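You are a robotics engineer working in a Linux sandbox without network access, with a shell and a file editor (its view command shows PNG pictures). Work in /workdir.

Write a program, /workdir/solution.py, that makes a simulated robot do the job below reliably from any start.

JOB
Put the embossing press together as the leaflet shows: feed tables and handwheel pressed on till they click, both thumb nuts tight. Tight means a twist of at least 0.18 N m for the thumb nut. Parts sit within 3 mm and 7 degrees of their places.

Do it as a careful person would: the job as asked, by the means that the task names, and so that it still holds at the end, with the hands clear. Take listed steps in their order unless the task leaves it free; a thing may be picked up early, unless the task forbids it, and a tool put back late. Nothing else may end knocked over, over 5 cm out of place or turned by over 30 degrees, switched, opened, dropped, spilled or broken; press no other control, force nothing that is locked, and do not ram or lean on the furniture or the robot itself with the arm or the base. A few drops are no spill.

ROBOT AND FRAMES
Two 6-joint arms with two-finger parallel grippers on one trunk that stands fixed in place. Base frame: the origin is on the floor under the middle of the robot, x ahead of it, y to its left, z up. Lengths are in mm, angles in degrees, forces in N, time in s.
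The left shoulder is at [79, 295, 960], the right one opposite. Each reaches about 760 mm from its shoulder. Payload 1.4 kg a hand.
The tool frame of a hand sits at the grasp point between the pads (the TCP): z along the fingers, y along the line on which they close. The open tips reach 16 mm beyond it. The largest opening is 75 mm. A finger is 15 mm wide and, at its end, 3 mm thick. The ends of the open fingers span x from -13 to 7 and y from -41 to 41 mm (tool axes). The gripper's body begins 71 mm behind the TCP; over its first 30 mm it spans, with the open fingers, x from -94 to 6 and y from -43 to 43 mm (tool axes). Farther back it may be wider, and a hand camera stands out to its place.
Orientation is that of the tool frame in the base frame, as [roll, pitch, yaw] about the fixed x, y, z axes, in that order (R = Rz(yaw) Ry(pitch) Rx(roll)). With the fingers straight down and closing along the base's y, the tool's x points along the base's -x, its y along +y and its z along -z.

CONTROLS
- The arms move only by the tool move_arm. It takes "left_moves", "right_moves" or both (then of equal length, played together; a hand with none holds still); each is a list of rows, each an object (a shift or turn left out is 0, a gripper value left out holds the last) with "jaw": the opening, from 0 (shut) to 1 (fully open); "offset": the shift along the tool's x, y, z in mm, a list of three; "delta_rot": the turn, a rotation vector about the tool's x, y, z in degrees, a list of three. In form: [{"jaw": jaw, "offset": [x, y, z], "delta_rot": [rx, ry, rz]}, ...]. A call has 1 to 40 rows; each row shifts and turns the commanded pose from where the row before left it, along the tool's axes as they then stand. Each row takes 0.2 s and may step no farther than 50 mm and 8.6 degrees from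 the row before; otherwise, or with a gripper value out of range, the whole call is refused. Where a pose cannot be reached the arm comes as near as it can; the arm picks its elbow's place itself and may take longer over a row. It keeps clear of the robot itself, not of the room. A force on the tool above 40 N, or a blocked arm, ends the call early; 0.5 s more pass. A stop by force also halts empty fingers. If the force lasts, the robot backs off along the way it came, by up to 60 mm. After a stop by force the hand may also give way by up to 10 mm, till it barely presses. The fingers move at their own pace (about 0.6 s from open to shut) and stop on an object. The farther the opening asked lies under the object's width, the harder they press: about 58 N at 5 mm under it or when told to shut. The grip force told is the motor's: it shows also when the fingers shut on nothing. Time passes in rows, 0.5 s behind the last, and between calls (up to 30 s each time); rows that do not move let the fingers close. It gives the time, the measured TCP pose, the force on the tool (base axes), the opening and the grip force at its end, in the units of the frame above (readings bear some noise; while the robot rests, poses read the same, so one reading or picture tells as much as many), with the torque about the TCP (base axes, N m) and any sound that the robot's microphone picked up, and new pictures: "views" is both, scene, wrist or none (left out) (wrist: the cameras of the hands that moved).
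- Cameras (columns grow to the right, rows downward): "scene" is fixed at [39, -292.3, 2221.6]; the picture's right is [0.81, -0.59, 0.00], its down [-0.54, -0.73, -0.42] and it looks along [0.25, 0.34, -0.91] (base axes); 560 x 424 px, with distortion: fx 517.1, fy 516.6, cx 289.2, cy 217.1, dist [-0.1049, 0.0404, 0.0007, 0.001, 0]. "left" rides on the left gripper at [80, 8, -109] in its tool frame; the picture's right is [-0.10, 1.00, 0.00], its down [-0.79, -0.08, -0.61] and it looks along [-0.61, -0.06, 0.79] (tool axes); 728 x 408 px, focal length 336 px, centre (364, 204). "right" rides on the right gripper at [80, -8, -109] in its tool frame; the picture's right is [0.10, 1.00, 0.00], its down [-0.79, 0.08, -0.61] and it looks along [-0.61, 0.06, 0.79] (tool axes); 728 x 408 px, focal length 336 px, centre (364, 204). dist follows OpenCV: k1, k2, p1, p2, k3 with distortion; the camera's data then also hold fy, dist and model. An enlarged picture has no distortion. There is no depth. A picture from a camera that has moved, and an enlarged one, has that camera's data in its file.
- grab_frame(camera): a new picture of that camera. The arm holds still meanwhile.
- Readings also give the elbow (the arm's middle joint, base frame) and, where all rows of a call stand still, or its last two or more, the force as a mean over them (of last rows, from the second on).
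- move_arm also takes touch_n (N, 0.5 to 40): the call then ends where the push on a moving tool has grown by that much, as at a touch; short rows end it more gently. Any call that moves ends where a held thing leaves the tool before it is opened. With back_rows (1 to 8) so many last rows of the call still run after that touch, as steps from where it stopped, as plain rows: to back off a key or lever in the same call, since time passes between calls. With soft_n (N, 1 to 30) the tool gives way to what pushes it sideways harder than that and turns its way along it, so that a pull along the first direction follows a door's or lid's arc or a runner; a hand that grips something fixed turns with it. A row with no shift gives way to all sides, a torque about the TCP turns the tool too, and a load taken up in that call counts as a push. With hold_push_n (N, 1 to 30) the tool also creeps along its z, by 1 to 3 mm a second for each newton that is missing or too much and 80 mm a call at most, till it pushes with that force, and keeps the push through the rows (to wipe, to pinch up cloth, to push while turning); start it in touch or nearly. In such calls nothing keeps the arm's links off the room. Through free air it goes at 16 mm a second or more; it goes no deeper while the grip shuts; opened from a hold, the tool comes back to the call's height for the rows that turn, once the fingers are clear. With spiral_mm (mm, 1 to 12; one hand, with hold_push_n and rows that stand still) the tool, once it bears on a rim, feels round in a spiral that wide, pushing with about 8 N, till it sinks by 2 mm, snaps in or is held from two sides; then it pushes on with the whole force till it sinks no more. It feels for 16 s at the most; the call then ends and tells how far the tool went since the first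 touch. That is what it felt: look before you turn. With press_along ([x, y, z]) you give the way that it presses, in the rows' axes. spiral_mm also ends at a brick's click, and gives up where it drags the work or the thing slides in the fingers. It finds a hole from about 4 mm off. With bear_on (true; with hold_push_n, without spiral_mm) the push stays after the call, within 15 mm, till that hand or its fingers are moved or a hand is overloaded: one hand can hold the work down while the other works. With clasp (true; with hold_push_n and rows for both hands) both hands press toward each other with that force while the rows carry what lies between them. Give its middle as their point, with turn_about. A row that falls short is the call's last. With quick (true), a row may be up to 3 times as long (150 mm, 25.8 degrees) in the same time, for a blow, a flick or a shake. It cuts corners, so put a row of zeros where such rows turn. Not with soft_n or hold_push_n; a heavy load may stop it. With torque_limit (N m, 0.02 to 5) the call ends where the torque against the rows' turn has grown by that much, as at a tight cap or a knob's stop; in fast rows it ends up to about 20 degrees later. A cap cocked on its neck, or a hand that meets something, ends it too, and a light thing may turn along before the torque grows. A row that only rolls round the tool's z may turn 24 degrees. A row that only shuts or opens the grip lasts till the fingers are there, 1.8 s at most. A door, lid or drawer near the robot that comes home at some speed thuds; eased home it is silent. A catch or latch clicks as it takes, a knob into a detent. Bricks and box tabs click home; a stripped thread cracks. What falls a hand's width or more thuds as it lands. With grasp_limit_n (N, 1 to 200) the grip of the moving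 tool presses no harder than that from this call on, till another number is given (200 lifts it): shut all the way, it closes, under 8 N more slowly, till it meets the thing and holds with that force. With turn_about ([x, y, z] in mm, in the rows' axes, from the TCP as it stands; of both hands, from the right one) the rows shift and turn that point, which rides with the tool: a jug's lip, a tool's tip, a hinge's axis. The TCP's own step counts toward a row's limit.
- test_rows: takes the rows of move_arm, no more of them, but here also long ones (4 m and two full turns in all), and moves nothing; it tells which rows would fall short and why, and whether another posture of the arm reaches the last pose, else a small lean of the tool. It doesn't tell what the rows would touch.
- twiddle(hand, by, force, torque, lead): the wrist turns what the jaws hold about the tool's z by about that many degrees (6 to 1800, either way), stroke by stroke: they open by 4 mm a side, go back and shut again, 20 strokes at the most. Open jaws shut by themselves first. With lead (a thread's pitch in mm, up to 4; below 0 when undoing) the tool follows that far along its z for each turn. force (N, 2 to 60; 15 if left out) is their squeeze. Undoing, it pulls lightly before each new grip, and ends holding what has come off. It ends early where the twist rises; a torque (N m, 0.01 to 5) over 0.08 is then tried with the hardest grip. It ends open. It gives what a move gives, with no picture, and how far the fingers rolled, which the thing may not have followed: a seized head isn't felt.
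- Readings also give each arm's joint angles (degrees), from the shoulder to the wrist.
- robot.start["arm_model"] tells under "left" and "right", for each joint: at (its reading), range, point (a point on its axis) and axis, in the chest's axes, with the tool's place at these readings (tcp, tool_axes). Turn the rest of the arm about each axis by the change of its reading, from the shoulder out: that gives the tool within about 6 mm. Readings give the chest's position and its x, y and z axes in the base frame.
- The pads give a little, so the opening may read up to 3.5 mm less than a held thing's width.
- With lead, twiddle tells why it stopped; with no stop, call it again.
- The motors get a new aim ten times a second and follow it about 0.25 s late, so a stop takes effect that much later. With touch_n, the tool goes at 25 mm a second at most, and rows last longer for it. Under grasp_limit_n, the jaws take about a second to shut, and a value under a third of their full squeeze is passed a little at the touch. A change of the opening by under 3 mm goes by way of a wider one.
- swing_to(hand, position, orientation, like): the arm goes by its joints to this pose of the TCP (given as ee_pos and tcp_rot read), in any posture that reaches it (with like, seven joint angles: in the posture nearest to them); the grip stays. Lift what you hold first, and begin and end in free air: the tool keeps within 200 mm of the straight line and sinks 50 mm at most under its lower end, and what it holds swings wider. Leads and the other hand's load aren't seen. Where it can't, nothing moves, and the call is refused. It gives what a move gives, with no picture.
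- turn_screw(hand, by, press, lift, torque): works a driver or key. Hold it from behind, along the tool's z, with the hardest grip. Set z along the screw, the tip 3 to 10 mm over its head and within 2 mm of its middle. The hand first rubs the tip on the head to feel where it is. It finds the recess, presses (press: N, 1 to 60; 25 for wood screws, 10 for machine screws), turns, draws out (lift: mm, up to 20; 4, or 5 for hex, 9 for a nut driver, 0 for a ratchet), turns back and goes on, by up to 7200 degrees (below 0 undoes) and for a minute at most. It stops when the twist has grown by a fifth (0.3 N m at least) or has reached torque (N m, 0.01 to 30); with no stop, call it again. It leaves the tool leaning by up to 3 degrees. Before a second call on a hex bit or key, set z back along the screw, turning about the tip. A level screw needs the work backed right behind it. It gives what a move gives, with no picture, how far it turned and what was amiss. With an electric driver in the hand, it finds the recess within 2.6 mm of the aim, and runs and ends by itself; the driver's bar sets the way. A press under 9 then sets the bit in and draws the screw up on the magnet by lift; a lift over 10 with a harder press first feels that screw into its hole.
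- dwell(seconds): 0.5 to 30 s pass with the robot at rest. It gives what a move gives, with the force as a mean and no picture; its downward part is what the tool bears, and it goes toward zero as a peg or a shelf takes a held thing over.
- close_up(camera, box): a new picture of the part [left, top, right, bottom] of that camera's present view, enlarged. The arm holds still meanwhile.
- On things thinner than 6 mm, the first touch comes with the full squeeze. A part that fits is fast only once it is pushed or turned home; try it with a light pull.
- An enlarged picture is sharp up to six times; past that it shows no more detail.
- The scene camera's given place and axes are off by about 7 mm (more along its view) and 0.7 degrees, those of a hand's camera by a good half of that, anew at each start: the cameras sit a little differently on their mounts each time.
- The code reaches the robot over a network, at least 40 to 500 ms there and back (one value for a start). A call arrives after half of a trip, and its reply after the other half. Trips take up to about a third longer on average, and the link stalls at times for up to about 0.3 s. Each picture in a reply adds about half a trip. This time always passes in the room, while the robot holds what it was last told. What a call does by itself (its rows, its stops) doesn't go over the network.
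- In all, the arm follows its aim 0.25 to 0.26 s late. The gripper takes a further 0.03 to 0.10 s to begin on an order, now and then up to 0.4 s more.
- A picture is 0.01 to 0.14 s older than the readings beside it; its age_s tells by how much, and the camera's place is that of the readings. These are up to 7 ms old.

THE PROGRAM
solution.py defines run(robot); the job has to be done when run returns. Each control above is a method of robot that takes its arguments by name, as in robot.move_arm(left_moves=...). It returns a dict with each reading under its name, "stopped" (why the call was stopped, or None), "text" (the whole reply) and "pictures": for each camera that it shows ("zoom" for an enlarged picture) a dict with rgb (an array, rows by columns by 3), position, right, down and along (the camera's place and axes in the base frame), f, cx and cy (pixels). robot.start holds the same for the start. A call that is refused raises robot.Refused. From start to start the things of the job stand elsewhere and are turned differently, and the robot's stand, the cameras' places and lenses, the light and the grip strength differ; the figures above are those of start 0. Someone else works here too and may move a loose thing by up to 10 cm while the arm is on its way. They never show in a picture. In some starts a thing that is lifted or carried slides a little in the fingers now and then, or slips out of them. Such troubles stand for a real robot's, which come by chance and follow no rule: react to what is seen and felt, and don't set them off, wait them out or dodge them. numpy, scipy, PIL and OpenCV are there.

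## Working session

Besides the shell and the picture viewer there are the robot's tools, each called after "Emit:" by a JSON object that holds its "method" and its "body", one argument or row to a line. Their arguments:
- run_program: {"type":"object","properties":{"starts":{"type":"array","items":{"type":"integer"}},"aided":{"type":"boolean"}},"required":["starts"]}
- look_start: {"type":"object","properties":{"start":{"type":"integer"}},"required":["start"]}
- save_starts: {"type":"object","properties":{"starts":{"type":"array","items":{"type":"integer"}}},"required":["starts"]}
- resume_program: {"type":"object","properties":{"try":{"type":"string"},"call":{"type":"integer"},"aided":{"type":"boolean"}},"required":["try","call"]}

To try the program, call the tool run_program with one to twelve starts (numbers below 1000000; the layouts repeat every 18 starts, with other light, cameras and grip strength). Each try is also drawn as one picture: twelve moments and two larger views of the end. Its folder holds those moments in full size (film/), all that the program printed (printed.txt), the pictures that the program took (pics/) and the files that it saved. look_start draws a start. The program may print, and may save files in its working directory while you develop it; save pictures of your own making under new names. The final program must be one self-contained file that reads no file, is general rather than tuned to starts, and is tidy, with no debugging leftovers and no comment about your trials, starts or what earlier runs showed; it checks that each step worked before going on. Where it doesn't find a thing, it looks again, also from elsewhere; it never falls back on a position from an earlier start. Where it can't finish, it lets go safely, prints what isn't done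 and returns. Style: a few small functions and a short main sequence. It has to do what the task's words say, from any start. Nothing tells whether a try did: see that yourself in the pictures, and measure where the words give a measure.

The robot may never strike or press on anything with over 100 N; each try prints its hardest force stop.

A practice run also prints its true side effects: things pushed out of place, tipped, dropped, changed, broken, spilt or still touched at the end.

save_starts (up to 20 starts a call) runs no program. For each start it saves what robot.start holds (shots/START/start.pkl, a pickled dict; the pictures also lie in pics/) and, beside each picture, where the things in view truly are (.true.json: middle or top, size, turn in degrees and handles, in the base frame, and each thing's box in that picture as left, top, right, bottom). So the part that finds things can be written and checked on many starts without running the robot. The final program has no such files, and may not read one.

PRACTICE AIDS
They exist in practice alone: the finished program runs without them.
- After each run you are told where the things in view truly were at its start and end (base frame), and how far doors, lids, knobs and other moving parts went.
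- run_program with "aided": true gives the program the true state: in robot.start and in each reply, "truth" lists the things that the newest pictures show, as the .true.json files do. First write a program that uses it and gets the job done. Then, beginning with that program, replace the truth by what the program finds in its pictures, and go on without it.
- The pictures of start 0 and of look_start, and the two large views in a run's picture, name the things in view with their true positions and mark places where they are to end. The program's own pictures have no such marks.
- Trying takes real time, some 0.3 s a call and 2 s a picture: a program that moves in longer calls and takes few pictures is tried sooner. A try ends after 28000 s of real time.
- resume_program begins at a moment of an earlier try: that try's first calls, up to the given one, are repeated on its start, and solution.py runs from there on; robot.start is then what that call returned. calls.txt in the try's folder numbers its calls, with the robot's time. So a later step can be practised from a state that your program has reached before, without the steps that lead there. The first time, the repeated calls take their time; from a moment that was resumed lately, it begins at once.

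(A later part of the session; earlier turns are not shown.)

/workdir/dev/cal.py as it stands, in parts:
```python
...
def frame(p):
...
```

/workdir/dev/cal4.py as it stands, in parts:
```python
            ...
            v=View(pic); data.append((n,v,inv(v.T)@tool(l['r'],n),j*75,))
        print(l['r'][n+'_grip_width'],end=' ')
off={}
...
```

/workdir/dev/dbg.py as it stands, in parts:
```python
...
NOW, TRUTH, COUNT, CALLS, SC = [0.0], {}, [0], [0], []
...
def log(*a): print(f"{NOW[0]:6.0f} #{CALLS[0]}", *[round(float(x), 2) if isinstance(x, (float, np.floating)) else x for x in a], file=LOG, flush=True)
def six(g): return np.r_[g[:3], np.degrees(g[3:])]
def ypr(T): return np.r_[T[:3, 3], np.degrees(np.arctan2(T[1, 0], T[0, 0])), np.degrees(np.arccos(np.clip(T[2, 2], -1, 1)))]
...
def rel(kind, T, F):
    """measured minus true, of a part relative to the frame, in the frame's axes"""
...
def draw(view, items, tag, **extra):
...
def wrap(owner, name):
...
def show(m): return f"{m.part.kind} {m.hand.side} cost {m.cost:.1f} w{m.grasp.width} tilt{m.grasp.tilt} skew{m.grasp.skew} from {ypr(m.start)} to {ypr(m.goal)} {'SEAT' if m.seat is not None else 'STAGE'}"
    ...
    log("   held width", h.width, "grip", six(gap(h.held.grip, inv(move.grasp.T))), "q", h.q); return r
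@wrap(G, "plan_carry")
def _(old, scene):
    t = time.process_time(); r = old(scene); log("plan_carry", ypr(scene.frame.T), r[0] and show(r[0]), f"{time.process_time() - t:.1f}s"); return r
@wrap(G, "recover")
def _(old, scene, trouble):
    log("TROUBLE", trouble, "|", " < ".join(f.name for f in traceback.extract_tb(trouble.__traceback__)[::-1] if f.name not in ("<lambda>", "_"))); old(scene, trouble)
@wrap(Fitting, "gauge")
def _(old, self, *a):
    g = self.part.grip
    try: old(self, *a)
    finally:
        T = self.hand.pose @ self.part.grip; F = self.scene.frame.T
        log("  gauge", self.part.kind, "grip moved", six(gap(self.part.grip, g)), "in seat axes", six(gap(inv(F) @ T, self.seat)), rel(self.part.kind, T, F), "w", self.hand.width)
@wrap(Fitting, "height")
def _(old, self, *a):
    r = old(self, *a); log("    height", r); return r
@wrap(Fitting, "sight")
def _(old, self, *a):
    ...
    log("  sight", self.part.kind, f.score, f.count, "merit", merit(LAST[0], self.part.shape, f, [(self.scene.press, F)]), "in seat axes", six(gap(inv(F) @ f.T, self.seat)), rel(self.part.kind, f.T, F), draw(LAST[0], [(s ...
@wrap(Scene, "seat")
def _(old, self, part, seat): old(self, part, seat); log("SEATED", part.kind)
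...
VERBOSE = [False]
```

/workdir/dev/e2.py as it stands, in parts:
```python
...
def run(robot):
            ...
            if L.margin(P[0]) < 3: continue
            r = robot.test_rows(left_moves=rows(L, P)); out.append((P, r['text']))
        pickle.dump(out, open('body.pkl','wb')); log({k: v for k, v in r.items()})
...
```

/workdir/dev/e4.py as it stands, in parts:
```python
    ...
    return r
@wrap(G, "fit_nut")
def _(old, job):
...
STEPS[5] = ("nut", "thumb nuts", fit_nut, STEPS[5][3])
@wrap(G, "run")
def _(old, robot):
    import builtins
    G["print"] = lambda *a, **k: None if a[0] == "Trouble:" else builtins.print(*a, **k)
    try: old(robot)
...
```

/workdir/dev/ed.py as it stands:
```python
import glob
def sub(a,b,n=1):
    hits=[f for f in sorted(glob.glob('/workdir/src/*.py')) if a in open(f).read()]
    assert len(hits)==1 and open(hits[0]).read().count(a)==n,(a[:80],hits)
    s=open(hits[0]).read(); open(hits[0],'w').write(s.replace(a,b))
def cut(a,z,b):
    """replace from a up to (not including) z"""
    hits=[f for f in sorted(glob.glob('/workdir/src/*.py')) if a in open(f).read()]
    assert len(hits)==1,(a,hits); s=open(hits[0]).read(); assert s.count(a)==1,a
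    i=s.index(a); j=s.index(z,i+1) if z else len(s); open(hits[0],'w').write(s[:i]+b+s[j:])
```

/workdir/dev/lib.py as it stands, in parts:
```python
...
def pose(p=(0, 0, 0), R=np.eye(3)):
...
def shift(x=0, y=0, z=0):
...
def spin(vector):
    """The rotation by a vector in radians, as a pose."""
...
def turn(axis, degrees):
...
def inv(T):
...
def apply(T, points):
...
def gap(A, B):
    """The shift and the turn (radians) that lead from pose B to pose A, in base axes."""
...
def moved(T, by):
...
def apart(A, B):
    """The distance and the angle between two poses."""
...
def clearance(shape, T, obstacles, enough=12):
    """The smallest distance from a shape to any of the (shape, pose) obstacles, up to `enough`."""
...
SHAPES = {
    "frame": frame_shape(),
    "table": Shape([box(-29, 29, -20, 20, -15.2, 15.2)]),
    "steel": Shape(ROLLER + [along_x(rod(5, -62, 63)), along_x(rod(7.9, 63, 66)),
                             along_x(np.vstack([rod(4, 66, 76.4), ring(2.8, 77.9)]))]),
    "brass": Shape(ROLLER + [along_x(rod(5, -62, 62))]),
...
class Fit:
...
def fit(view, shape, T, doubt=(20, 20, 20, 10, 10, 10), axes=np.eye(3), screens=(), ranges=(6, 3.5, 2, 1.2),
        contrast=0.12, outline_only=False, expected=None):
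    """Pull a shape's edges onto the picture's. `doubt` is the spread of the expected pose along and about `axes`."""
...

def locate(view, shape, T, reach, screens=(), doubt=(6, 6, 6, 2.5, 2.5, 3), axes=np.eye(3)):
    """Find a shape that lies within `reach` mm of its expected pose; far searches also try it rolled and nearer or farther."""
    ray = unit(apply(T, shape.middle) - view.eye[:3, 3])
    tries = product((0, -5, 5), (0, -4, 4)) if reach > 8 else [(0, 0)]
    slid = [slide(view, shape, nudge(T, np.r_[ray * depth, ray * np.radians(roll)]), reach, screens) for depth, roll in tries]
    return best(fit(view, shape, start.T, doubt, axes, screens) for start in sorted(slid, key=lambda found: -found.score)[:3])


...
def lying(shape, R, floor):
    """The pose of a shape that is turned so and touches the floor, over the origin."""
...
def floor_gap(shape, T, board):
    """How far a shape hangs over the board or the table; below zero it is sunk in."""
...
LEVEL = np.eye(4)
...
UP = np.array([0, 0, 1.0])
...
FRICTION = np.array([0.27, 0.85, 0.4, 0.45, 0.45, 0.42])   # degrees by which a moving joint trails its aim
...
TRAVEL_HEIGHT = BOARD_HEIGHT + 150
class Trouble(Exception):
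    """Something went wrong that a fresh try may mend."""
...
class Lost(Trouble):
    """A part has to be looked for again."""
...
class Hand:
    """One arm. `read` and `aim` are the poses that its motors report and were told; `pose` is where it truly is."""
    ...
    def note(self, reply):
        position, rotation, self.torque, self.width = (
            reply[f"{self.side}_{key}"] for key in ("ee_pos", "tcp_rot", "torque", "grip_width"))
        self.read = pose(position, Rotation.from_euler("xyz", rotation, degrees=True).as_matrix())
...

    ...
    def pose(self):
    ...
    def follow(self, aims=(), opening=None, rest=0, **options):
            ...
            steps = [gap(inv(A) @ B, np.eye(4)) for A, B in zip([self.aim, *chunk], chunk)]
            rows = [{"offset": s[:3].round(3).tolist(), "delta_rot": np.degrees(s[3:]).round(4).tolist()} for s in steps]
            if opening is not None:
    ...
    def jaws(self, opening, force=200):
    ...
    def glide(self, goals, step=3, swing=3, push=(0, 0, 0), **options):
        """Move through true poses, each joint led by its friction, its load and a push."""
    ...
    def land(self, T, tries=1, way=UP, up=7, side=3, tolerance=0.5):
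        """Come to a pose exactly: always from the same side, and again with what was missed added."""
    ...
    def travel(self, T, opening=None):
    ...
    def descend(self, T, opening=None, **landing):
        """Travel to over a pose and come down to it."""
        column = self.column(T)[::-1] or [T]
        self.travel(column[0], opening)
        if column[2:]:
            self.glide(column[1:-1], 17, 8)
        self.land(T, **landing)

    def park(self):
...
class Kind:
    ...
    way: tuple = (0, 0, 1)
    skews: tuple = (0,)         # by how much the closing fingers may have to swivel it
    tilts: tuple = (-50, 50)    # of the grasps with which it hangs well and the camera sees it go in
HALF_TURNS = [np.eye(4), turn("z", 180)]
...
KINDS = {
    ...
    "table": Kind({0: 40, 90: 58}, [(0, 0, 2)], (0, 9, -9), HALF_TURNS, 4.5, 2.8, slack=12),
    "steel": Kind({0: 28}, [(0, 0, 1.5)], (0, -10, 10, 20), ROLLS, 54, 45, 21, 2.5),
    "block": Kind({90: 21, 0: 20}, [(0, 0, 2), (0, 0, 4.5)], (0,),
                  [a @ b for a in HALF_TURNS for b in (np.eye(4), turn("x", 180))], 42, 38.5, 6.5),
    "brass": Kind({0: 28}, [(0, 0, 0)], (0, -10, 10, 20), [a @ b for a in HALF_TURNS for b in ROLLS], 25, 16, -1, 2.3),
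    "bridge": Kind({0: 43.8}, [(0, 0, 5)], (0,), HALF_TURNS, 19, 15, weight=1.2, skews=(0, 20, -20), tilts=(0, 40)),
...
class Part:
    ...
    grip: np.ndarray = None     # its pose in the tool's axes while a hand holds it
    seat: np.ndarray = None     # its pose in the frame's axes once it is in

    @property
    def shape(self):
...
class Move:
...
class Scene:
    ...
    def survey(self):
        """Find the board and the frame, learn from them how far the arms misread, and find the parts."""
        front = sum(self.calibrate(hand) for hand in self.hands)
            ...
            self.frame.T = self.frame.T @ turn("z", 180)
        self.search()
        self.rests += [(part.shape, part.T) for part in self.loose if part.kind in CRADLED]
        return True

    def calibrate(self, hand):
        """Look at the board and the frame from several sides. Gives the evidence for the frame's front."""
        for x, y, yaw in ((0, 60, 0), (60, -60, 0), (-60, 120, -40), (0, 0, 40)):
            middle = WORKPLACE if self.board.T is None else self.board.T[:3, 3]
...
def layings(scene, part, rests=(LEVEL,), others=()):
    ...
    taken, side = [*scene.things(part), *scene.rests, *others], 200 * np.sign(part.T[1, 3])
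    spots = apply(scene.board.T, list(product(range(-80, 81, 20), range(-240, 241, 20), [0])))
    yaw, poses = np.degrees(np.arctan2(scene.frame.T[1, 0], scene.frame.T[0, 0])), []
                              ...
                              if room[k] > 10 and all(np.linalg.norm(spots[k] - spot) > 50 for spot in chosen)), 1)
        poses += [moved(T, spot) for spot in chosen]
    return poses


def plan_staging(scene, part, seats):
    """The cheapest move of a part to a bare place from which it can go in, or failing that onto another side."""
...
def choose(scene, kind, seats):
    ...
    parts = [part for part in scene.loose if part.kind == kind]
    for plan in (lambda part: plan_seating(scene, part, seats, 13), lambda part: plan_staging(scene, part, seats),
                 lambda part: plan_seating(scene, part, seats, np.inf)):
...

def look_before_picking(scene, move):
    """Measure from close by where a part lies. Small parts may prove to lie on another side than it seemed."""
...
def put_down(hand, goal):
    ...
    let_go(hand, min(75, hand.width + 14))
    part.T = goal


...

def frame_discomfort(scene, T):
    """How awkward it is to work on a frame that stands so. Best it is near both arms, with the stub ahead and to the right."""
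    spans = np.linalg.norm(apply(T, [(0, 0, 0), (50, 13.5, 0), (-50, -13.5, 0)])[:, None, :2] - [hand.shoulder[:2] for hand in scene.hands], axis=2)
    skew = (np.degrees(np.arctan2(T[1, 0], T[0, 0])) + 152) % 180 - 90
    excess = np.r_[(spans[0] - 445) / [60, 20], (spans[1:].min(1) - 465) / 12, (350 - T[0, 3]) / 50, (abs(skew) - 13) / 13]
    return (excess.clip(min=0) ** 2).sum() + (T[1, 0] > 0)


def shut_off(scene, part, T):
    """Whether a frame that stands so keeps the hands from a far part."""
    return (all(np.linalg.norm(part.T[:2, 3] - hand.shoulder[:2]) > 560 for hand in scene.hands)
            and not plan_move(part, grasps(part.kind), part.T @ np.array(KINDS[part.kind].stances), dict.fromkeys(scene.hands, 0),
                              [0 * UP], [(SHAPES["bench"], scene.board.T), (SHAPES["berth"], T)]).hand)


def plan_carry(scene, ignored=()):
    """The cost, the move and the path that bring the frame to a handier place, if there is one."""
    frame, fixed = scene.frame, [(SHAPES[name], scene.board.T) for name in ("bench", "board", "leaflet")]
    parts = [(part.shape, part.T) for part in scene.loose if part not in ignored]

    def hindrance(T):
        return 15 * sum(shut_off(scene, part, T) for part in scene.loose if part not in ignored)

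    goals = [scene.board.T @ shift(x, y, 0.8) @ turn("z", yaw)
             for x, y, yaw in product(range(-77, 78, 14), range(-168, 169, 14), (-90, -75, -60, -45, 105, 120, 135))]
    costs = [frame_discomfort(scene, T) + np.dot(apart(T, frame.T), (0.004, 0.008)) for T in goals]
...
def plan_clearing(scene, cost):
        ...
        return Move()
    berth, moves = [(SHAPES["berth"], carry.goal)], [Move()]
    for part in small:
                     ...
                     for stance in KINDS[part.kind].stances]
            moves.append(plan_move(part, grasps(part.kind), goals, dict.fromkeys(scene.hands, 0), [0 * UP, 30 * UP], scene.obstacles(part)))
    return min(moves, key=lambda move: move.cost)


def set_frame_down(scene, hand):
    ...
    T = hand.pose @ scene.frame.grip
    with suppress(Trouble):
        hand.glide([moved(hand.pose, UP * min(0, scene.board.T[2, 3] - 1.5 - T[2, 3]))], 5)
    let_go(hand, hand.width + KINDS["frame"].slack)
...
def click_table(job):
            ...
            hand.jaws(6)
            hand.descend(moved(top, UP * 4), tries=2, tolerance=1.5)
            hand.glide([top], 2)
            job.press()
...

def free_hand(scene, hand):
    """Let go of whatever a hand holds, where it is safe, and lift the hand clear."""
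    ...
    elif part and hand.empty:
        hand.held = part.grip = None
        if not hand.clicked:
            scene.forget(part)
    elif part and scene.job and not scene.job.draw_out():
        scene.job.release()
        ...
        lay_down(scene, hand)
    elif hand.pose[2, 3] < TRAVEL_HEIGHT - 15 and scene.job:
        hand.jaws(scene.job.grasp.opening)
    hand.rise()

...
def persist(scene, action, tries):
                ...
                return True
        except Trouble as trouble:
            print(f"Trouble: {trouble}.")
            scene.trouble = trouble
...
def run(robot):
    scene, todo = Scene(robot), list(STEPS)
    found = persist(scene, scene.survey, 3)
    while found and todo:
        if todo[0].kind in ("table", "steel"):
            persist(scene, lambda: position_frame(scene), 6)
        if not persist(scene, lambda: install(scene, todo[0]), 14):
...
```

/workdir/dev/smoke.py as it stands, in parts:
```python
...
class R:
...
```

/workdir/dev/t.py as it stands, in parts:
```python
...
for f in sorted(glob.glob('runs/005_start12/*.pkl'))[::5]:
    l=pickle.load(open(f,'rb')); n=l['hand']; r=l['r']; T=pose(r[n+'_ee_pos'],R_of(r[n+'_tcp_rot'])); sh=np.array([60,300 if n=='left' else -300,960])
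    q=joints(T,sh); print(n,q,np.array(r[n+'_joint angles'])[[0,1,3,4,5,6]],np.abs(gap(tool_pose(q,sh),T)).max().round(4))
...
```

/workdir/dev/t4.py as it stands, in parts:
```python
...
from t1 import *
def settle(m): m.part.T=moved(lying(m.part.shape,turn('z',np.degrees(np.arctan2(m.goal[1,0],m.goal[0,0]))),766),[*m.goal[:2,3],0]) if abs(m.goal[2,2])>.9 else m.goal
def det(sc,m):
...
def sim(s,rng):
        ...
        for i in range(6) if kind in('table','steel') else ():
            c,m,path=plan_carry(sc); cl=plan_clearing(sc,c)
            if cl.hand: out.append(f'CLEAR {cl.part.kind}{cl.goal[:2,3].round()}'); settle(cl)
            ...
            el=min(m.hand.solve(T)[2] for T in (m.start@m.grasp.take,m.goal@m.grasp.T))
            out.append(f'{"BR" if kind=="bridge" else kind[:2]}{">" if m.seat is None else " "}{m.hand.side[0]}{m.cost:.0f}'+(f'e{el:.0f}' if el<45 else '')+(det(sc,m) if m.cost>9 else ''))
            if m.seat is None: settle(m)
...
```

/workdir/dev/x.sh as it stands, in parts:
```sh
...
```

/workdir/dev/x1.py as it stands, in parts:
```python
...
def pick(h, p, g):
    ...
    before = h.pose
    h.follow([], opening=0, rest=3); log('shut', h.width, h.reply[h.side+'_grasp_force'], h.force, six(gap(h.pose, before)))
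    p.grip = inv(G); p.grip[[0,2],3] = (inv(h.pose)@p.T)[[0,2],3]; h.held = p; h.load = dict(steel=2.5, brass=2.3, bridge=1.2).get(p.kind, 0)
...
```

```bash
cd /workdir/dev && cat > p6.py <<'E'
from ed import *
cut('def frame_discomfort','def plan_carry','''def frame_discomfort(scene, T):
    """How awkward it is to work on a frame that stands so. Best it is near both arms and turned toward the right one."""
    middle, *studs = (np.array([np.linalg.norm(point[:2] - hand.shoulder[:2]) for hand in scene.hands])
                      for point in apply(T, [(0, 0, 0), (50, 13.5, 0), (-50, -13.5, 0)]))
    yaw, costs = np.degrees(np.arctan2(T[1, 0], T[0, 0])), []
    for price, scales, handiest in ((4, (20, 60), -118), (0, (60, 20), -62)):
        skew = abs((yaw - handiest + 90) % 180 - 90)
        excess = np.r_[(middle - 445) / scales, (np.min(studs, axis=1) - 465) / 12, (350 - T[0, 3]) / 50, (skew - 13) / 13]
        costs.append(price + (excess.clip(min=0) ** 2).sum())
    return min(costs) + (yaw > 0)


def shut_off(scene, part, T):
    """Whether a frame that stands so keeps the hands from a far part."""
    if any(np.linalg.norm(part.T[:2, 3] - hand.shoulder[:2]) < 560 for hand in scene.hands):
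        return False
    choices, lifts = grasps(part.kind), [0 * UP, HOVER * UP]
    tools = np.unique([(part.T @ stance @ grasp.take).round(4) + 0 for stance in KINDS[part.kind].stances for grasp in choices], axis=0)
    obstacles = [(SHAPES["bench"], scene.board.T), (SHAPES["berth"], T)]
    return all(roomiest(hand, tools, strain(hand, tools, lifts), np.inf, lifts, (choices[0].opening,), obstacles)[1] is None
               for hand in scene.hands)


''')
sub('return 15 * sum(shut_off','return 30 * sum(shut_off')
sub('(-90, -75, -60, -45, 105, 120, 135)','(-105, -90, -75, -60, -45, 105, 120, 135)')
sub('range(-240, 241, 20)','range(-260, 261, 20)')
sub('plan_seating(scene, part, seats, 13)','plan_seating(scene, part, seats, KINDS[kind].comfort)')
sub('''    skews: tuple = (0,) ''','''    comfort: float = 13         # the cost of a move from which it is better laid down and taken anew
    skews: tuple = (0,) ''')
sub('54, 45, 21, 2.5)','54, 45, 21, 2.5, comfort=26)')
sub('25, 16, -1, 2.3)','25, 16, -1, 2.3, comfort=26)')
E
python3 p6.py; cat ../src/[0-9]*.py > lib.py; (timeout 570 python3 t4.py 2 3 9 13 > t4a.txt 2>&1 &  timeout 570 python3 t4.py 16 15 0 > t4b.txt 2>&1; wait); cat t4a.txt t4b.txt
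```

```text
 2 [590. -46.]|CARRY r-30 c3 [468. -36.] y-90 d16 (1s)|ta l3|ta r4|CARRY r-10 c0 [468. -78.] y-75 d5 (4s)|st l10(t-30 g0 lean30 m20 room7/lean30 m25 room-8)|bl r3|bl>r16(t50 g0 lean40 m15 room2/lean36 m13 room5)|bl r3|br l16e44(t-20 g1 lean23 m6 room2/lean23 m21 room4)|BR>r5|BR r0|nu r3|nu r7|wh r1 17
 3 [573. -43.]|CARRY r-30 c4 [ 418. -190.] y-75 d10 (2s)|ta r0|ta r3|CARRY r0 c0 [418. -36.] y-60 d1 (4s)|st l4|bl r4|bl>r13e42(t0 g2 lean30 m4 room4/lean0 m43 room8)|bl r3|br l5|BR r4|nu r2|nu r12e41(t-20 g0 lean20 m3 room3/lean20 m18 room3)|wh r1 16
 9 [ 530. -112.]|CARRY r0 c1 [368.  12.] y-75 d7 (3s)|ta l1|ta r3|st l4|bl r3|bl r7|br l1|BR r0|nu r1|nu>r16(t-30 g2 lean19 m7 room1/lean30 m34 room5)|nu l1|wh r1 36
13 [519.  -1.]|CARRY l-20 c1 [480. -56.] y-75 d20 (9s)|ta l3|ta r6|CLEAR block[ 365. -140.]|CLEAR block[365. 140.]|CARRY r-10 c0 [382. -14.] y-75 d0 (35s)|st l4|bl r3|bl l3|br l1|BR r0|nu r1|nu r12(t10 g2 lean22 m30 room5/lean10 m28 room7)|wh r1 41
16 [505.  60.]|CARRY l-10 c0 [468.  78.] y-105 d17 (1s)|ta l4|ta l4e45|CLEAR nut[ 485. -210.]|CLEAR block[605. -10.]|CARRY l-20 c1 [468. -62.] y-75 d8 (13s)|st l9|bl r6|bl>l16(t-50 g2 lean50 m26 room4/lean50 m45 room4)|bl l5|br l11(t-20 g0 lean23 m14 room2/lean23 m23 room4)|FAIL bridge|nu r2|nu r3|wh r1 25
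15 [ 528. -113.]|CARRY r0 c4 [ 452. -114.] y-45 d10 (4s)|ta r2|ta r3|st l9(t-30 g0 lean30 m53 room7/lean30 m25 room-8)|bl r5|bl>r10(t-10 g2 lean31 m26 room4/lean10 m46 room6)|bl r3|br r13(t-30 g0 lean32 m13 room1/lean30 m42 room6)|BR r1|nu r1|nu r13(t10 g0 lean22 m28 room3/lean10 m14 room4)|wh r2 28
 0 [480. 100.]|CARRY l-10 c0 [480. 128.] y-105 d17 (3s)|ta l2|ta l3|CARRY l-10 c0 [368.  44.] y-75 d3 (9s)|st l4|bl r5|bl r12(t-30 g2 lean30 m8 room4/lean30 m49 room-3)|br l1|BR r3|nu r1|nu r4|wh r1 15
```

```bash
cd /workdir/dev && sed 's/cl=plan_clearing(sc,c)/cl=Move()/' t4.py > t4n.py && python3 t4n.py 16
```

```text
16 [505.  60.]|CARRY l-10 c0 [468.  78.] y-105 d17 (1s)|ta l4|ta l4e45|st l4|bl r7|bl>r14(t-40 g2 lean40 m19 room4/lean40 m61 room4)|bl l5|br l6|FAIL bridge|nu>r7|nu l4|nu>r17(t0 g0 lean0 m17 room5/lean0 m17 room5)|nu>r16(t0 g0 lean0 m28 room5/lean0 m17 room5)|nu>r16(t0 g0 lean0 m28 room5/lean0 m17 room5)|nu>r16(t0 g0 lean0 m28 room5/lean0 m17 room5)|nu>r16(t0 g0 lean0 m28 room5/lean0 m17 room5)|wh r5 28
```

```bash
cd /workdir/dev && cat > z6.py <<'E'
from t2 import layout
from t1 import *
s=16;H,B,F,P=layout(s,np.random.default_rng(s)); r,tr=load(s); sc=Scene(r); sc.board.T=B
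sc.frame.T=shift(468,-62,766.8)@turn('z',-75); sc.loose=[p for p in P if p.kind in('bridge','wheel')]; sc.rests=[(SHAPES['rest'],B@shift(75,-195))]+[(p.shape,p.T) for p in P if p.kind in CRADLED]
b=sc.loose[0]; T0=b.T
for x,y,yaw in product((-90,-70,-30),(-250,-265,-300,-340),(-120,-75,-45,-30,0,15)):
    T=B@shift(x,y,0)@lying(b.shape,turn('z',yaw),0); room=clearance(b.shape,T,sc.things(b)+sc.rests,45)
    if room<10: continue
    b.T=T; on=plan_seating(sc,b,STEPS[4].seats,30).cost; b.T=T0
    print((x,y,yaw),round(room),round(on,1),round(plan_move(b,grasps('bridge'),T@np.array(HALF_TURNS),dict.fromkeys(sc.hands,0),[0*UP,30*UP],sc.obstacles(b)).cost,1),end=' | ')
E
python3 z6.py
```

```text
(-90, -265, -120) 14 6.1 11.9 | (-90, -265, -75) 18 0.8 12.5 | (-90, -265, -45) 12 0.6 11.8 | (-90, -265, -30) 15 0.6 11.8 | (-90, -300, -75) 45 0.8 12.0 | (-90, -300, -45) 37 0.6 11.8 | (-90, -300, -30) 39 0.5 11.7 | (-90, -300, 0) 24 0.5 11.5 | (-90, -340, -120) 33 0.6 11.7 | (-90, -340, -75) 45 0.7 12.0 | (-90, -340, -45) 45 0.6 11.6 | (-90, -340, -30) 45 0.5 11.5 | (-90, -340, 0) 45 0.5 11.5 | (-90, -340, 15) 39 0.5 11.5 | (-70, -265, -75) 21 0.8 12.7 | (-70, -265, -45) 13 1.9 11.8 | (-70, -300, -75) 29 0.8 14.3 | (-70, -300, -45) 32 0.6 11.8 | (-70, -300, -30) 31 0.5 11.7 | (-70, -300, 0) 24 0.5 11.5 | (-70, -340, -120) 25 0.6 11.7 | (-70, -340, -75) 39 0.7 12.0 | (-70, -340, -45) 45 0.6 11.6 | (-70, -340, -30) 45 0.5 11.5 | (-70, -340, 0) 45 0.5 11.5 | (-70, -340, 15) 40 0.5 11.5 | (-30, -300, -45) 10 0.6 22.0 | (-30, -300, -30) 15 0.6 11.7 | (-30, -300, 0) 19 1.3 11.5 | (-30, -340, -120) 15 0.6 11.7 | (-30, -340, -75) 16 0.7 14.0 | (-30, -340, -45) 32 0.6 11.6 | (-30, -340, -30) 43 0.6 11.5 | (-30, -340, 0) 45 0.9 11.5 | (-30, -340, 15) 37 0.8 11.5 | 
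```

```bash
cd /workdir/dev && cat > p7.py <<'E'
from ed import *
sub('range(-80, 81, 20), range(-260, 261, 20)','range(-88, 89, 22), range(-264, 265, 22)')
sub('        poses += [moved(T, spot) for spot in chosen]\n    return poses','        poses += [moved(T, spot) for spot in chosen]\n    return [moved(T, -UP * floor_gap(part.shape, T, scene.board.T)) for T in poses]')
cut('def plan_staging','def look_before_picking','''def plan_staging(scene, part, seats, limit):
    """The cheapest move of a part to a bare place from which it goes in at less than the limit, or failing that onto another side."""
    kind, goals, prices, start = KINDS[part.kind], [], [], part.T
    tips = [LEVEL] + [turn(axis, degrees) for axis in "xy" for degrees in (14, -14) if start[2, 2] < 0.5]
    for part.T in layings(scene, part):
        onward, floor = plan_seating(scene, part, seats, limit).cost, apply(part.T, part.shape.corners)[:, 2].min()
        for tip, stance in product(tips, kind.stances) if onward < np.inf else ():
            goals.append(moved(lying(part.shape, pose(R=part.T[:3, :3]) @ tip @ stance, floor), [*part.T[:2, 3], 0]))
            prices.append(onward + 3 * (tip is not LEVEL))
    part.T = start
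    if start[2, 2] < -0.5:
        sides = layings(scene, part, [turn(axis, degrees) for axis in "xy" for degrees in (100, -100)])
        goals, prices = goals + sides, prices + [40] * len(sides)
    return plan_move(part, grasps(part.kind), goals, dict.fromkeys(scene.hands, prices), [0 * UP, 30 * UP], scene.obstacles(part))


def cheapest(moves):
    return min(moves, key=lambda move: move.cost, default=Move())


def choose(scene, kind, seats):
    """The next move for a part of this kind: straight in if that is comfortable, else by way of the board."""
    parts = [part for part in scene.loose if part.kind == kind]
    if not parts:
        raise Trouble(f"no {kind} was found")
    direct = cheapest(plan_seating(scene, part, seats, np.inf) for part in parts)
    if direct.hand and direct.cost < KINDS[kind].comfort + 8 * direct.part.laid:
        return direct
    staging = cheapest(plan_staging(scene, part, seats, min(18, direct.cost - 5)) for part in parts)
    if not staging.hand and not direct.hand:
        raise Lost(parts[0], f"no {kind} can be reached")
    return staging if staging.hand else direct


''')
sub('''    return min(moves, key=lambda move: move.cost)

''','''    return cheapest(moves)

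''')
sub('berth, moves = [(SHAPES["berth"], carry.goal)], [Move()]','berth, moves = [(SHAPES["berth"], carry.goal)], []')
sub('''    seat: np.ndarray = None     # its pose in the frame's axes once it is in
''','''    seat: np.ndarray = None     # its pose in the frame's axes once it is in
    laid: int = 0               # how often it has been laid down
''')
sub('''    part.T = goal
''','''    part.T, part.laid = goal, part.laid + 1
''')
# clearing goes to the handiest place
sub('''            moves.append(plan_move(part, grasps(part.kind), goals, dict.fromkeys(scene.hands, 0), [0 * UP, 30 * UP], scene.obstacles(part)))''',
'''            prices = dict.fromkeys(scene.hands, [np.linalg.norm(T[:2, 3] - [340, 0]) / 25 + (T[0, 3] - 340) / 15 for T in goals])
            moves.append(plan_move(part, grasps(part.kind), goals, prices, [0 * UP, 30 * UP], scene.obstacles(part)))''')
E
python3 p7.py; cat ../src/[0-9]*.py > lib.py; python3 - <<'E'
s=open('t4.py').read()
s=s.replace("def settle(m): m.part.T=","def settle(m): m.part.laid+=1; m.part.T=").replace("if m.cost>9 else","if m.cost>99 else")
open('t4.py','w').write(s)
E
(timeout 570 python3 t4.py 2 3 9 13 1 4 5 6 8 > t4a.txt 2>&1 &  timeout 570 python3 t4.py 16 15 0 7 10 11 12 14 17 > t4b.txt 2>&1; wait); cat t4a.txt t4b.txt
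```

```text
 2 [590. -46.]|CARRY r-30 c3 [468. -36.] y-90 d16 (1s)|ta l3|ta r4|CARRY r-10 c0 [468. -78.] y-75 d5 (4s)|st l10|bl r3|bl>r15|bl r3|br l16e44|BR>r5|BR r0|nu r3|nu r7|wh r1 19
 3 [573. -43.]|CARRY r-30 c4 [ 418. -190.] y-75 d10 (2s)|ta r0|ta r3|CARRY r0 c0 [418. -36.] y-60 d1 (5s)|st l4|bl r4|bl>r13e42|bl r3|br l5|BR r4|nu r2|nu r12e41|wh r1 20
 9 [ 530. -112.]|CARRY r0 c1 [368.  12.] y-75 d7 (3s)|ta l1|ta r3|st l4|bl r3|bl r7|br l1|BR r0|nu r1|nu>r16|nu l1|wh r1 32
13 [519.  -1.]|CARRY l-20 c1 [480. -56.] y-75 d20 (8s)|ta l3|ta r6|CLEAR block[357. 110.]|CLEAR block[357. 176.]|CARRY r-10 c0 [382. -14.] y-75 d0 (25s)|st l4|bl l3|bl l5|br l1|BR r0|nu r1|nu r12|wh r1 30
 1 [501.  65.]|CARRY l-10 c0 [332. -48.] y105 d3 (1s)|ta l0|ta l1|st l4|bl r3|bl l3|br l1|BR r0|nu r1|nu r1|wh r1 9
 4 [445. -24.]|CARRY l-30 c3 [416. -36.] y-75 d2 (2s)|ta l2|ta r3|st l4|bl r3|bl r4|br l1|BR r0|nu r1|nu r1|wh r1 10
 5 [407.  69.]|CARRY l0 c0 [346.  50.] y-60 d3 (2s)|ta l0|ta l7|st l4|bl l4|bl r4|br l1|BR r1|nu r1|nu l2|wh r1 12
 6 [465.  30.]|CARRY r-10 c1 [388.   8.] y-60 d2 (2s)|ta l0|ta l1|st l4|bl l3|bl r3|br l1|BR r0|nu r1|nu r2|wh r1 9
 8 [449.  24.]|CARRY r-10 c0 [388.   8.] y-45 d2 (1s)|ta l1|ta l4|st l4|bl l3|bl>r9|bl r4|br l1|BR r0|nu r1|nu r2|wh r1 24
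16 [505.  60.]|CARRY l-10 c0 [468.  78.] y-105 d17 (1s)|ta l4|ta l4e45|CLEAR block[ 457. -214.]|CLEAR nut[457. 226.]|CLEAR block[589. -16.]|CARRY r-20 c2 [468. -90.] y-75 d6 (17s)|st l10|bl r4|bl l12|br l13|BR>r14|BR r2|nu r3|nu>l5|nu r4|wh r1 27
15 [ 528. -113.]|CARRY r0 c4 [ 452. -114.] y-45 d10 (5s)|ta r2|ta r3|st l9|bl r5|bl>r10|bl r3|br r13|BR r1|nu r1|nu r13|wh r2 28
 0 [480. 100.]|CARRY l-10 c0 [480. 128.] y-105 d17 (3s)|ta l2|ta l3|CARRY l-10 c0 [368.  44.] y-75 d3 (8s)|st l4|bl r5|bl r12|br l1|BR r3|nu r1|nu r4|wh r1 14
 7 [562. 147.]|CARRY l-20 c1 [368. -26.] y-75 d2 (1s)|ta l0|ta l4|st l4|bl l3|bl r5|br l1|BR r1|nu l1|nu r4|wh r1 10
10 [514.  89.]|CARRY l-10 c1 [382. -26.] y-45 d3 (1s)|ta l0|ta l1|st l4|bl l3|bl r5|br l1|BR r1|nu r1|nu r4|wh r1 8
11 [389.  58.]|CARRY l0 c0 [368.  22.] y-75 d0 (1s)|ta l0|ta l4|st l4|bl r3|bl l4|br l1|BR r0|nu r1|nu l2|wh r1 7
12 [380.   0.]|ta r3|ta>l3|ta l3|st l4|bl r4|bl l6|br l1|BR r0|nu r1|nu>r4|nu l1|wh r4 38
14 [437. -38.]|CARRY l-30 c3 [408. -36.] y-75 d2 (2s)|ta l2|ta r2|st l4|bl r3|bl>r9|bl l3|br l1|BR r1|nu r1|nu r1|wh r1 17
17 [430. -50.]|ta r1|ta l3|CARRY r0 c0 [346. -64.] y-75 d1 (3s)|st l4|bl r4|bl l4|br l0|BR r0|nu r1|nu r4|wh r1 10
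```

```bash
cd /workdir/dev && cat > p8.py <<'E'
from ed import *
sub('''doubt=(6, 6, 6, 2.5, 2.5, 3), axes=np.eye(3)):
    """Find a shape that lies within `reach` mm of its expected pose; far searches also try it rolled and nearer or farther."""
''','''doubt=None):
    """Find a shape that lies within `reach` mm of its expected pose; far searches also try it rolled and nearer or farther."""
    doubt = doubt or ((6, 6, 6, 2.5, 2.5, 3) if reach > 8 else (6, 6, 6, 1.2, 1.2, 2))
''')
sub('fit(view, shape, start.T, doubt, axes, screens)','fit(view, shape, start.T, doubt, screens=screens)')
sub('''            hand.descend(moved(top, UP * 4), tries=2, tolerance=1.5)
''','''            hand.descend(moved(top, UP * 4), tries=2, tolerance=1.5)
''')
sub('''        """Travel to over a pose and come down to it."""
        column = self.column(T)[::-1] or [T]
        self.travel(column[0], opening)
        if column[2:]:
            self.glide(column[1:-1], 17, 8)
        self.land(T, **landing)
''','''        """Travel to over a pose, unless the hand is there already, and come down to it."""
        column = self.column(T)[::-1] or [T]
        distance, degrees = apart(T, self.pose)
        if opening or distance > 30 or degrees > 8:
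            self.travel(column[0], opening)
            if column[2:]:
                self.glide(column[1:-1], 17, 8)
        self.land(T, **landing)
''')
sub('''        position, rotation, self.torque, self.width = (
            reply[f"{self.side}_{key}"] for key in ("ee_pos", "tcp_rot", "torque", "grip_width"))''','''        position, rotation, self.torque, self.width, self.squeeze = (
            reply[f"{self.side}_{key}"] for key in ("ee_pos", "tcp_rot", "torque", "grip_width", "grasp_force"))''')
sub('''        hand.held = part.grip = None
        if not hand.clicked:
            scene.forget(part)
''','''        part.T, part.grip, hand.held = hand.pose @ part.grip, None, None
        if not scene.job or apart(part.T, scene.job.place(0))[0] > 80:
            scene.forget(part)
''')
sub('''    elif hand.pose[2, 3] < TRAVEL_HEIGHT - 15 and scene.job:
        hand.jaws(scene.job.grasp.opening)
''','''    elif hand.squeeze > 3:
        hand.jaws(hand.width + 14)
''')
sub('''        """Find the board and the frame, learn from them how far the arms misread, and find the parts."""''','''        """Find the board and the frame, and learn from them how far the arms misread."""''')
sub('''        self.search()
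        self.rests +=''','''        return True

    def take_stock(self):
        self.search()
        self.rests +=''')
sub('found = persist(scene, scene.survey, 3)','found = persist(scene, scene.survey, 3) and persist(scene, scene.take_stock, 3)')
sub('position_frame(scene), 6)','position_frame(scene), 9)')
sub('''        except Trouble as trouble:
            print(f"Trouble''','''        except Exception as trouble:
            print(f"Trouble''')
sub('''            with suppress(Trouble):
                if not hand.parked''','''            with suppress(Exception):
                if not hand.parked''')
s=open('dbg.py').read()
i=s.index('@wrap(G, "plan_carry")'); j=s.index('@wrap(Fitting, "gauge")')
s=s[:i]+'''@wrap(G, "plan_carry")
def _(old, scene, ignored=()):
    t = time.process_time(); r = old(scene, ignored); log("plan_carry", len(ignored), ypr(scene.frame.T), r[0], r[1] and show(r[1]), f"{time.process_time() - t:.1f}s"); return r
@wrap(G, "persist")
def _(old, scene, action, tries):
    return old(scene, lambda: watched(action), tries)
def watched(action):
    try: return action()
    except Exception as trouble:
        log("TROUBLE", trouble, "|", " < ".join(f.name for f in traceback.extract_tb(trouble.__traceback__)[::-1] if f.name not in ("<lambda>", "_")))
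        if not isinstance(trouble, Trouble): log("Error", traceback.format_exc())
        raise
@wrap(G, "recover")
def _(old, scene): watched(lambda: old(scene))
@wrap(G, "withdraw")
def _(old, scene): old(scene); log("END", [h.parked for h in scene.hands])
'''+s[j:]
i=s.index('@wrap(Fitting, "sight")'); j=s.index('@wrap(Scene, "seat")')
s=s[:i]+'''FITS = [None]
@wrap(G, "best")
def _(old, fits): FITS[0] = old(fits); return FITS[0]
@wrap(Fitting, "sight")
def _(old, self, *a):
    r = old(self, *a); F = self.scene.frame.T; f = FITS[0]
    log("  sight", self.part.kind, f.score, f.count, "in seat axes", six(gap(inv(F) @ f.T, self.seat)), rel(self.part.kind, f.T, F), draw(LAST[0], [(self.part.shape, f.T)], "s_" + self.part.kind)); return r
'''+s[j:]
open('dbg.py','w').write(s)
s=open('e4.py').read()
i=s.index('@wrap(G, "fit_nut")'); j=s.index('@wrap(G, "run")')
s=s[:i]+'''def verbose(f):
    def g(job):
        VERBOSE[0] = True
        try: f(job)
        finally: VERBOSE[0] = False
    return g
STEPS[5].insert, STEPS[5].finish = verbose(start_nut), verbose(drive_nut)
'''+s[j:].replace('a[0] == "Trouble:"','a[0].startswith("Trouble:")')
open('e4.py','w').write(s)
E
python3 p8.py; cd ..; bash dev/x.sh dev/e4.py && python3 dev/smoke.py; tail -5 /tmp/smoke_start0/log.txt | cut -c1-200; grep -c Error /tmp/smoke_start0/log.txt
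```

```text
smoke ok
     0 #11    lettering -0.42
     0 #11    learn left [-0.  -0.3 -0.2  3.   1.3 -0. ] board [440.6 107.3 765.6   3.5   0. ] frame [476.4 106.9 765.9  92.9   0.4]
     0 #14 locate frame 30 0.7 1059 moved [-0.4  0.2  0.4  0.1  0.1  0.1]  o006_l_frame 0.3s
     0 #14    lettering -0.42
     0 #14    learn left [-0.  -0.3 -0.2  3.   1.3 -0. ] board [440.7 107.1 765.5   3.5   0. ] frame [476.4 106.9 766.   93.    0.5]
0
```

```bash
cd /workdir/dev && cat > dry.py <<'E'
"""offline: whole control flow on an ideal robot with stubbed vision and random troubles"""
import sys,traceback,numpy as np,lib
from lib import *
from t2 import layout
from t1 import load
s,chance=int(sys.argv[1]),float(sys.argv[2]); rng=np.random.default_rng(int(sys.argv[3]) if sys.argv[3:] else 0)
r,_=load(s); H,B,F,P=layout(s,np.random.default_rng(s)); SC=[]; want=[0]; ALL=list(P)
class Robot:
    class Refused(Exception): pass
    start=r.start; T={h.side:h.read for h in H}; w={'left':75,'right':75}; n=0; tq=0; slow=0
    def reply(s,text='',stopped=None):
        s.n+=1; d=dict(text=text,stopped=stopped)
        for k,T in s.T.items(): d.update({k+'_ee_pos':T[:3,3],k+'_tcp_rot':Rotation.from_matrix(T[:3,:3]).as_euler('xyz',True),k+'_torque':[0,0,s.tq],k+'_grip_width':s.w[k],k+'_grasp_force':20*(s.w[k]==want[0])})
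        return d
    def move_arm(s,**k):
        side='left' if 'left_moves' in k else 'right'; rows=k[side+'_moves']; assert 1<=len(rows)<=40; text=''; st=[f.name for f in traceback.extract_stack()]
        for row in rows:
            assert np.linalg.norm(row['offset'])<=50 and np.linalg.norm(row['delta_rot'])<=8.6
            s.T[side]=s.T[side]@pose(row['offset'],spin(np.radians(row['delta_rot']))[:3,:3])
            if 'jaw' in row: s.w[side]=row['jaw']*75 or want[0]
        h=[h for h in SC[0].hands if h.side==side][0]
        if 'press' in st: text='heard: a snap'
        if h.held and h.held.kind!='frame' and rng.random()<chance: s.w[side]=0; print('  (slip)',st[-4:-1])
        s.slow=s.slow+1 if 'tighten' in st else 0; s.tq=0.05*s.slow
        return s.reply(text,'force' if rng.random()<chance/2 else None)
    def swing_to(s,hand,position,orientation): s.T[hand]=pose(position,Rotation.from_euler('xyz',orientation,True).as_matrix()); return s.reply()
    def dwell(s,seconds): return s.reply()
class V:
    pass
Hand.look=lambda self,*a:V(); Hand.give=lambda *a:np.zeros(6); lib.FRICTION=FRICTION*0
lib.locate=lambda v,shape,T,*a:Fit(T,.8*(rng.random()>chance),None,999); lib.merit=lambda *a:1; lib.recognise=lambda *a:Fit(np.eye(4))
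lib.fit=lambda v,shape,T,*a,**k:Fit(moved(T,-UP*.5*(shape is SHAPES['nut'] and not k.get('expected') is not None and SC[0].job.level>.4)),.8,None,999)
def survey(self): self.board.T,self.frame.T,self.loose=B,F,list(P); self.rests=[(SHAPES['rest'],B@shift(75,-195))]; return True
def search(self,near=None):
    for p in ALL:
        if p not in self.loose+self.seated: p.T=HOME[p]; self.loose.append(p)
HOME={p:p.T for p in P}; Scene.survey,Scene.search=survey,search; Scene.find_press=lambda *a:True
oi=Scene.__init__; Scene.__init__=lambda self,r:(SC.append(self),oi(self,r))[1]
op=lib.pick
def pick(scene,m): want[0]=m.grasp.width; print(m.part.kind[:3]+'>'*(m.seat is None),end=' ',flush=True); return op(scene,m)
lib.pick=pick
oh=Fitting.holds; Fitting.holds=lambda self:(oh(self),self.part.kind=='nut' and rng.random()<.7)[1]
def watch(f):
    def g(*a):
        try: return f(*a)
        except Trouble: raise
        except Exception: traceback.print_exc(); raise
    return g
for n in ('install','recover','position_frame','free_hand'): setattr(lib,n,watch(getattr(lib,n)))
R=Robot(); lib.run(R); print(R.n,[h.parked for h in SC[0].hands])
E
(timeout 500 python3 dry.py 13 0 > t4a.txt 2>&1 & timeout 500 python3 dry.py 8 0.03 > t4b.txt 2>&1; wait); cut -c1-250 t4a.txt | head -40; cut -c1-250 t4b.txt | head -60
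```

```text
fra> tab tab blo> blo> fra> ste blo blo bra bri nut nut whe The press is put together.
414 [True, True]
fra> Trouble: the right arm: force.
tab tab ste   (slip) ['rise', 'glide', 'follow']
Trouble: the left arm: the part has slipped out.
ste   (slip) ['descend', 'glide', 'follow']
Trouble: the left arm: the part has slipped out.
ste blo Trouble: the left arm: force.
blo blo> Trouble: the right arm: force.
blo bra Trouble: the brass can't be made out over the press.
bra bri   (slip) ['rise', 'glide', 'follow']
Trouble: the right arm: the part has slipped out.
bri Trouble: the bridge is not where it was.
bri   (slip) ['insert_loosely', 'glide', 'follow']
Trouble: the right arm: the part has slipped out.
nut   (slip) ['land', 'glide', 'follow']
Trouble: the right arm: the part has slipped out.
nut Trouble: the right arm: force.
Trouble: the right arm: force.
whe Trouble: the wheel can't be made out over the press.
whe Trouble: the right arm: force.
Trouble: the right arm: force.
whe The press is put together.
524 [True, True]
```

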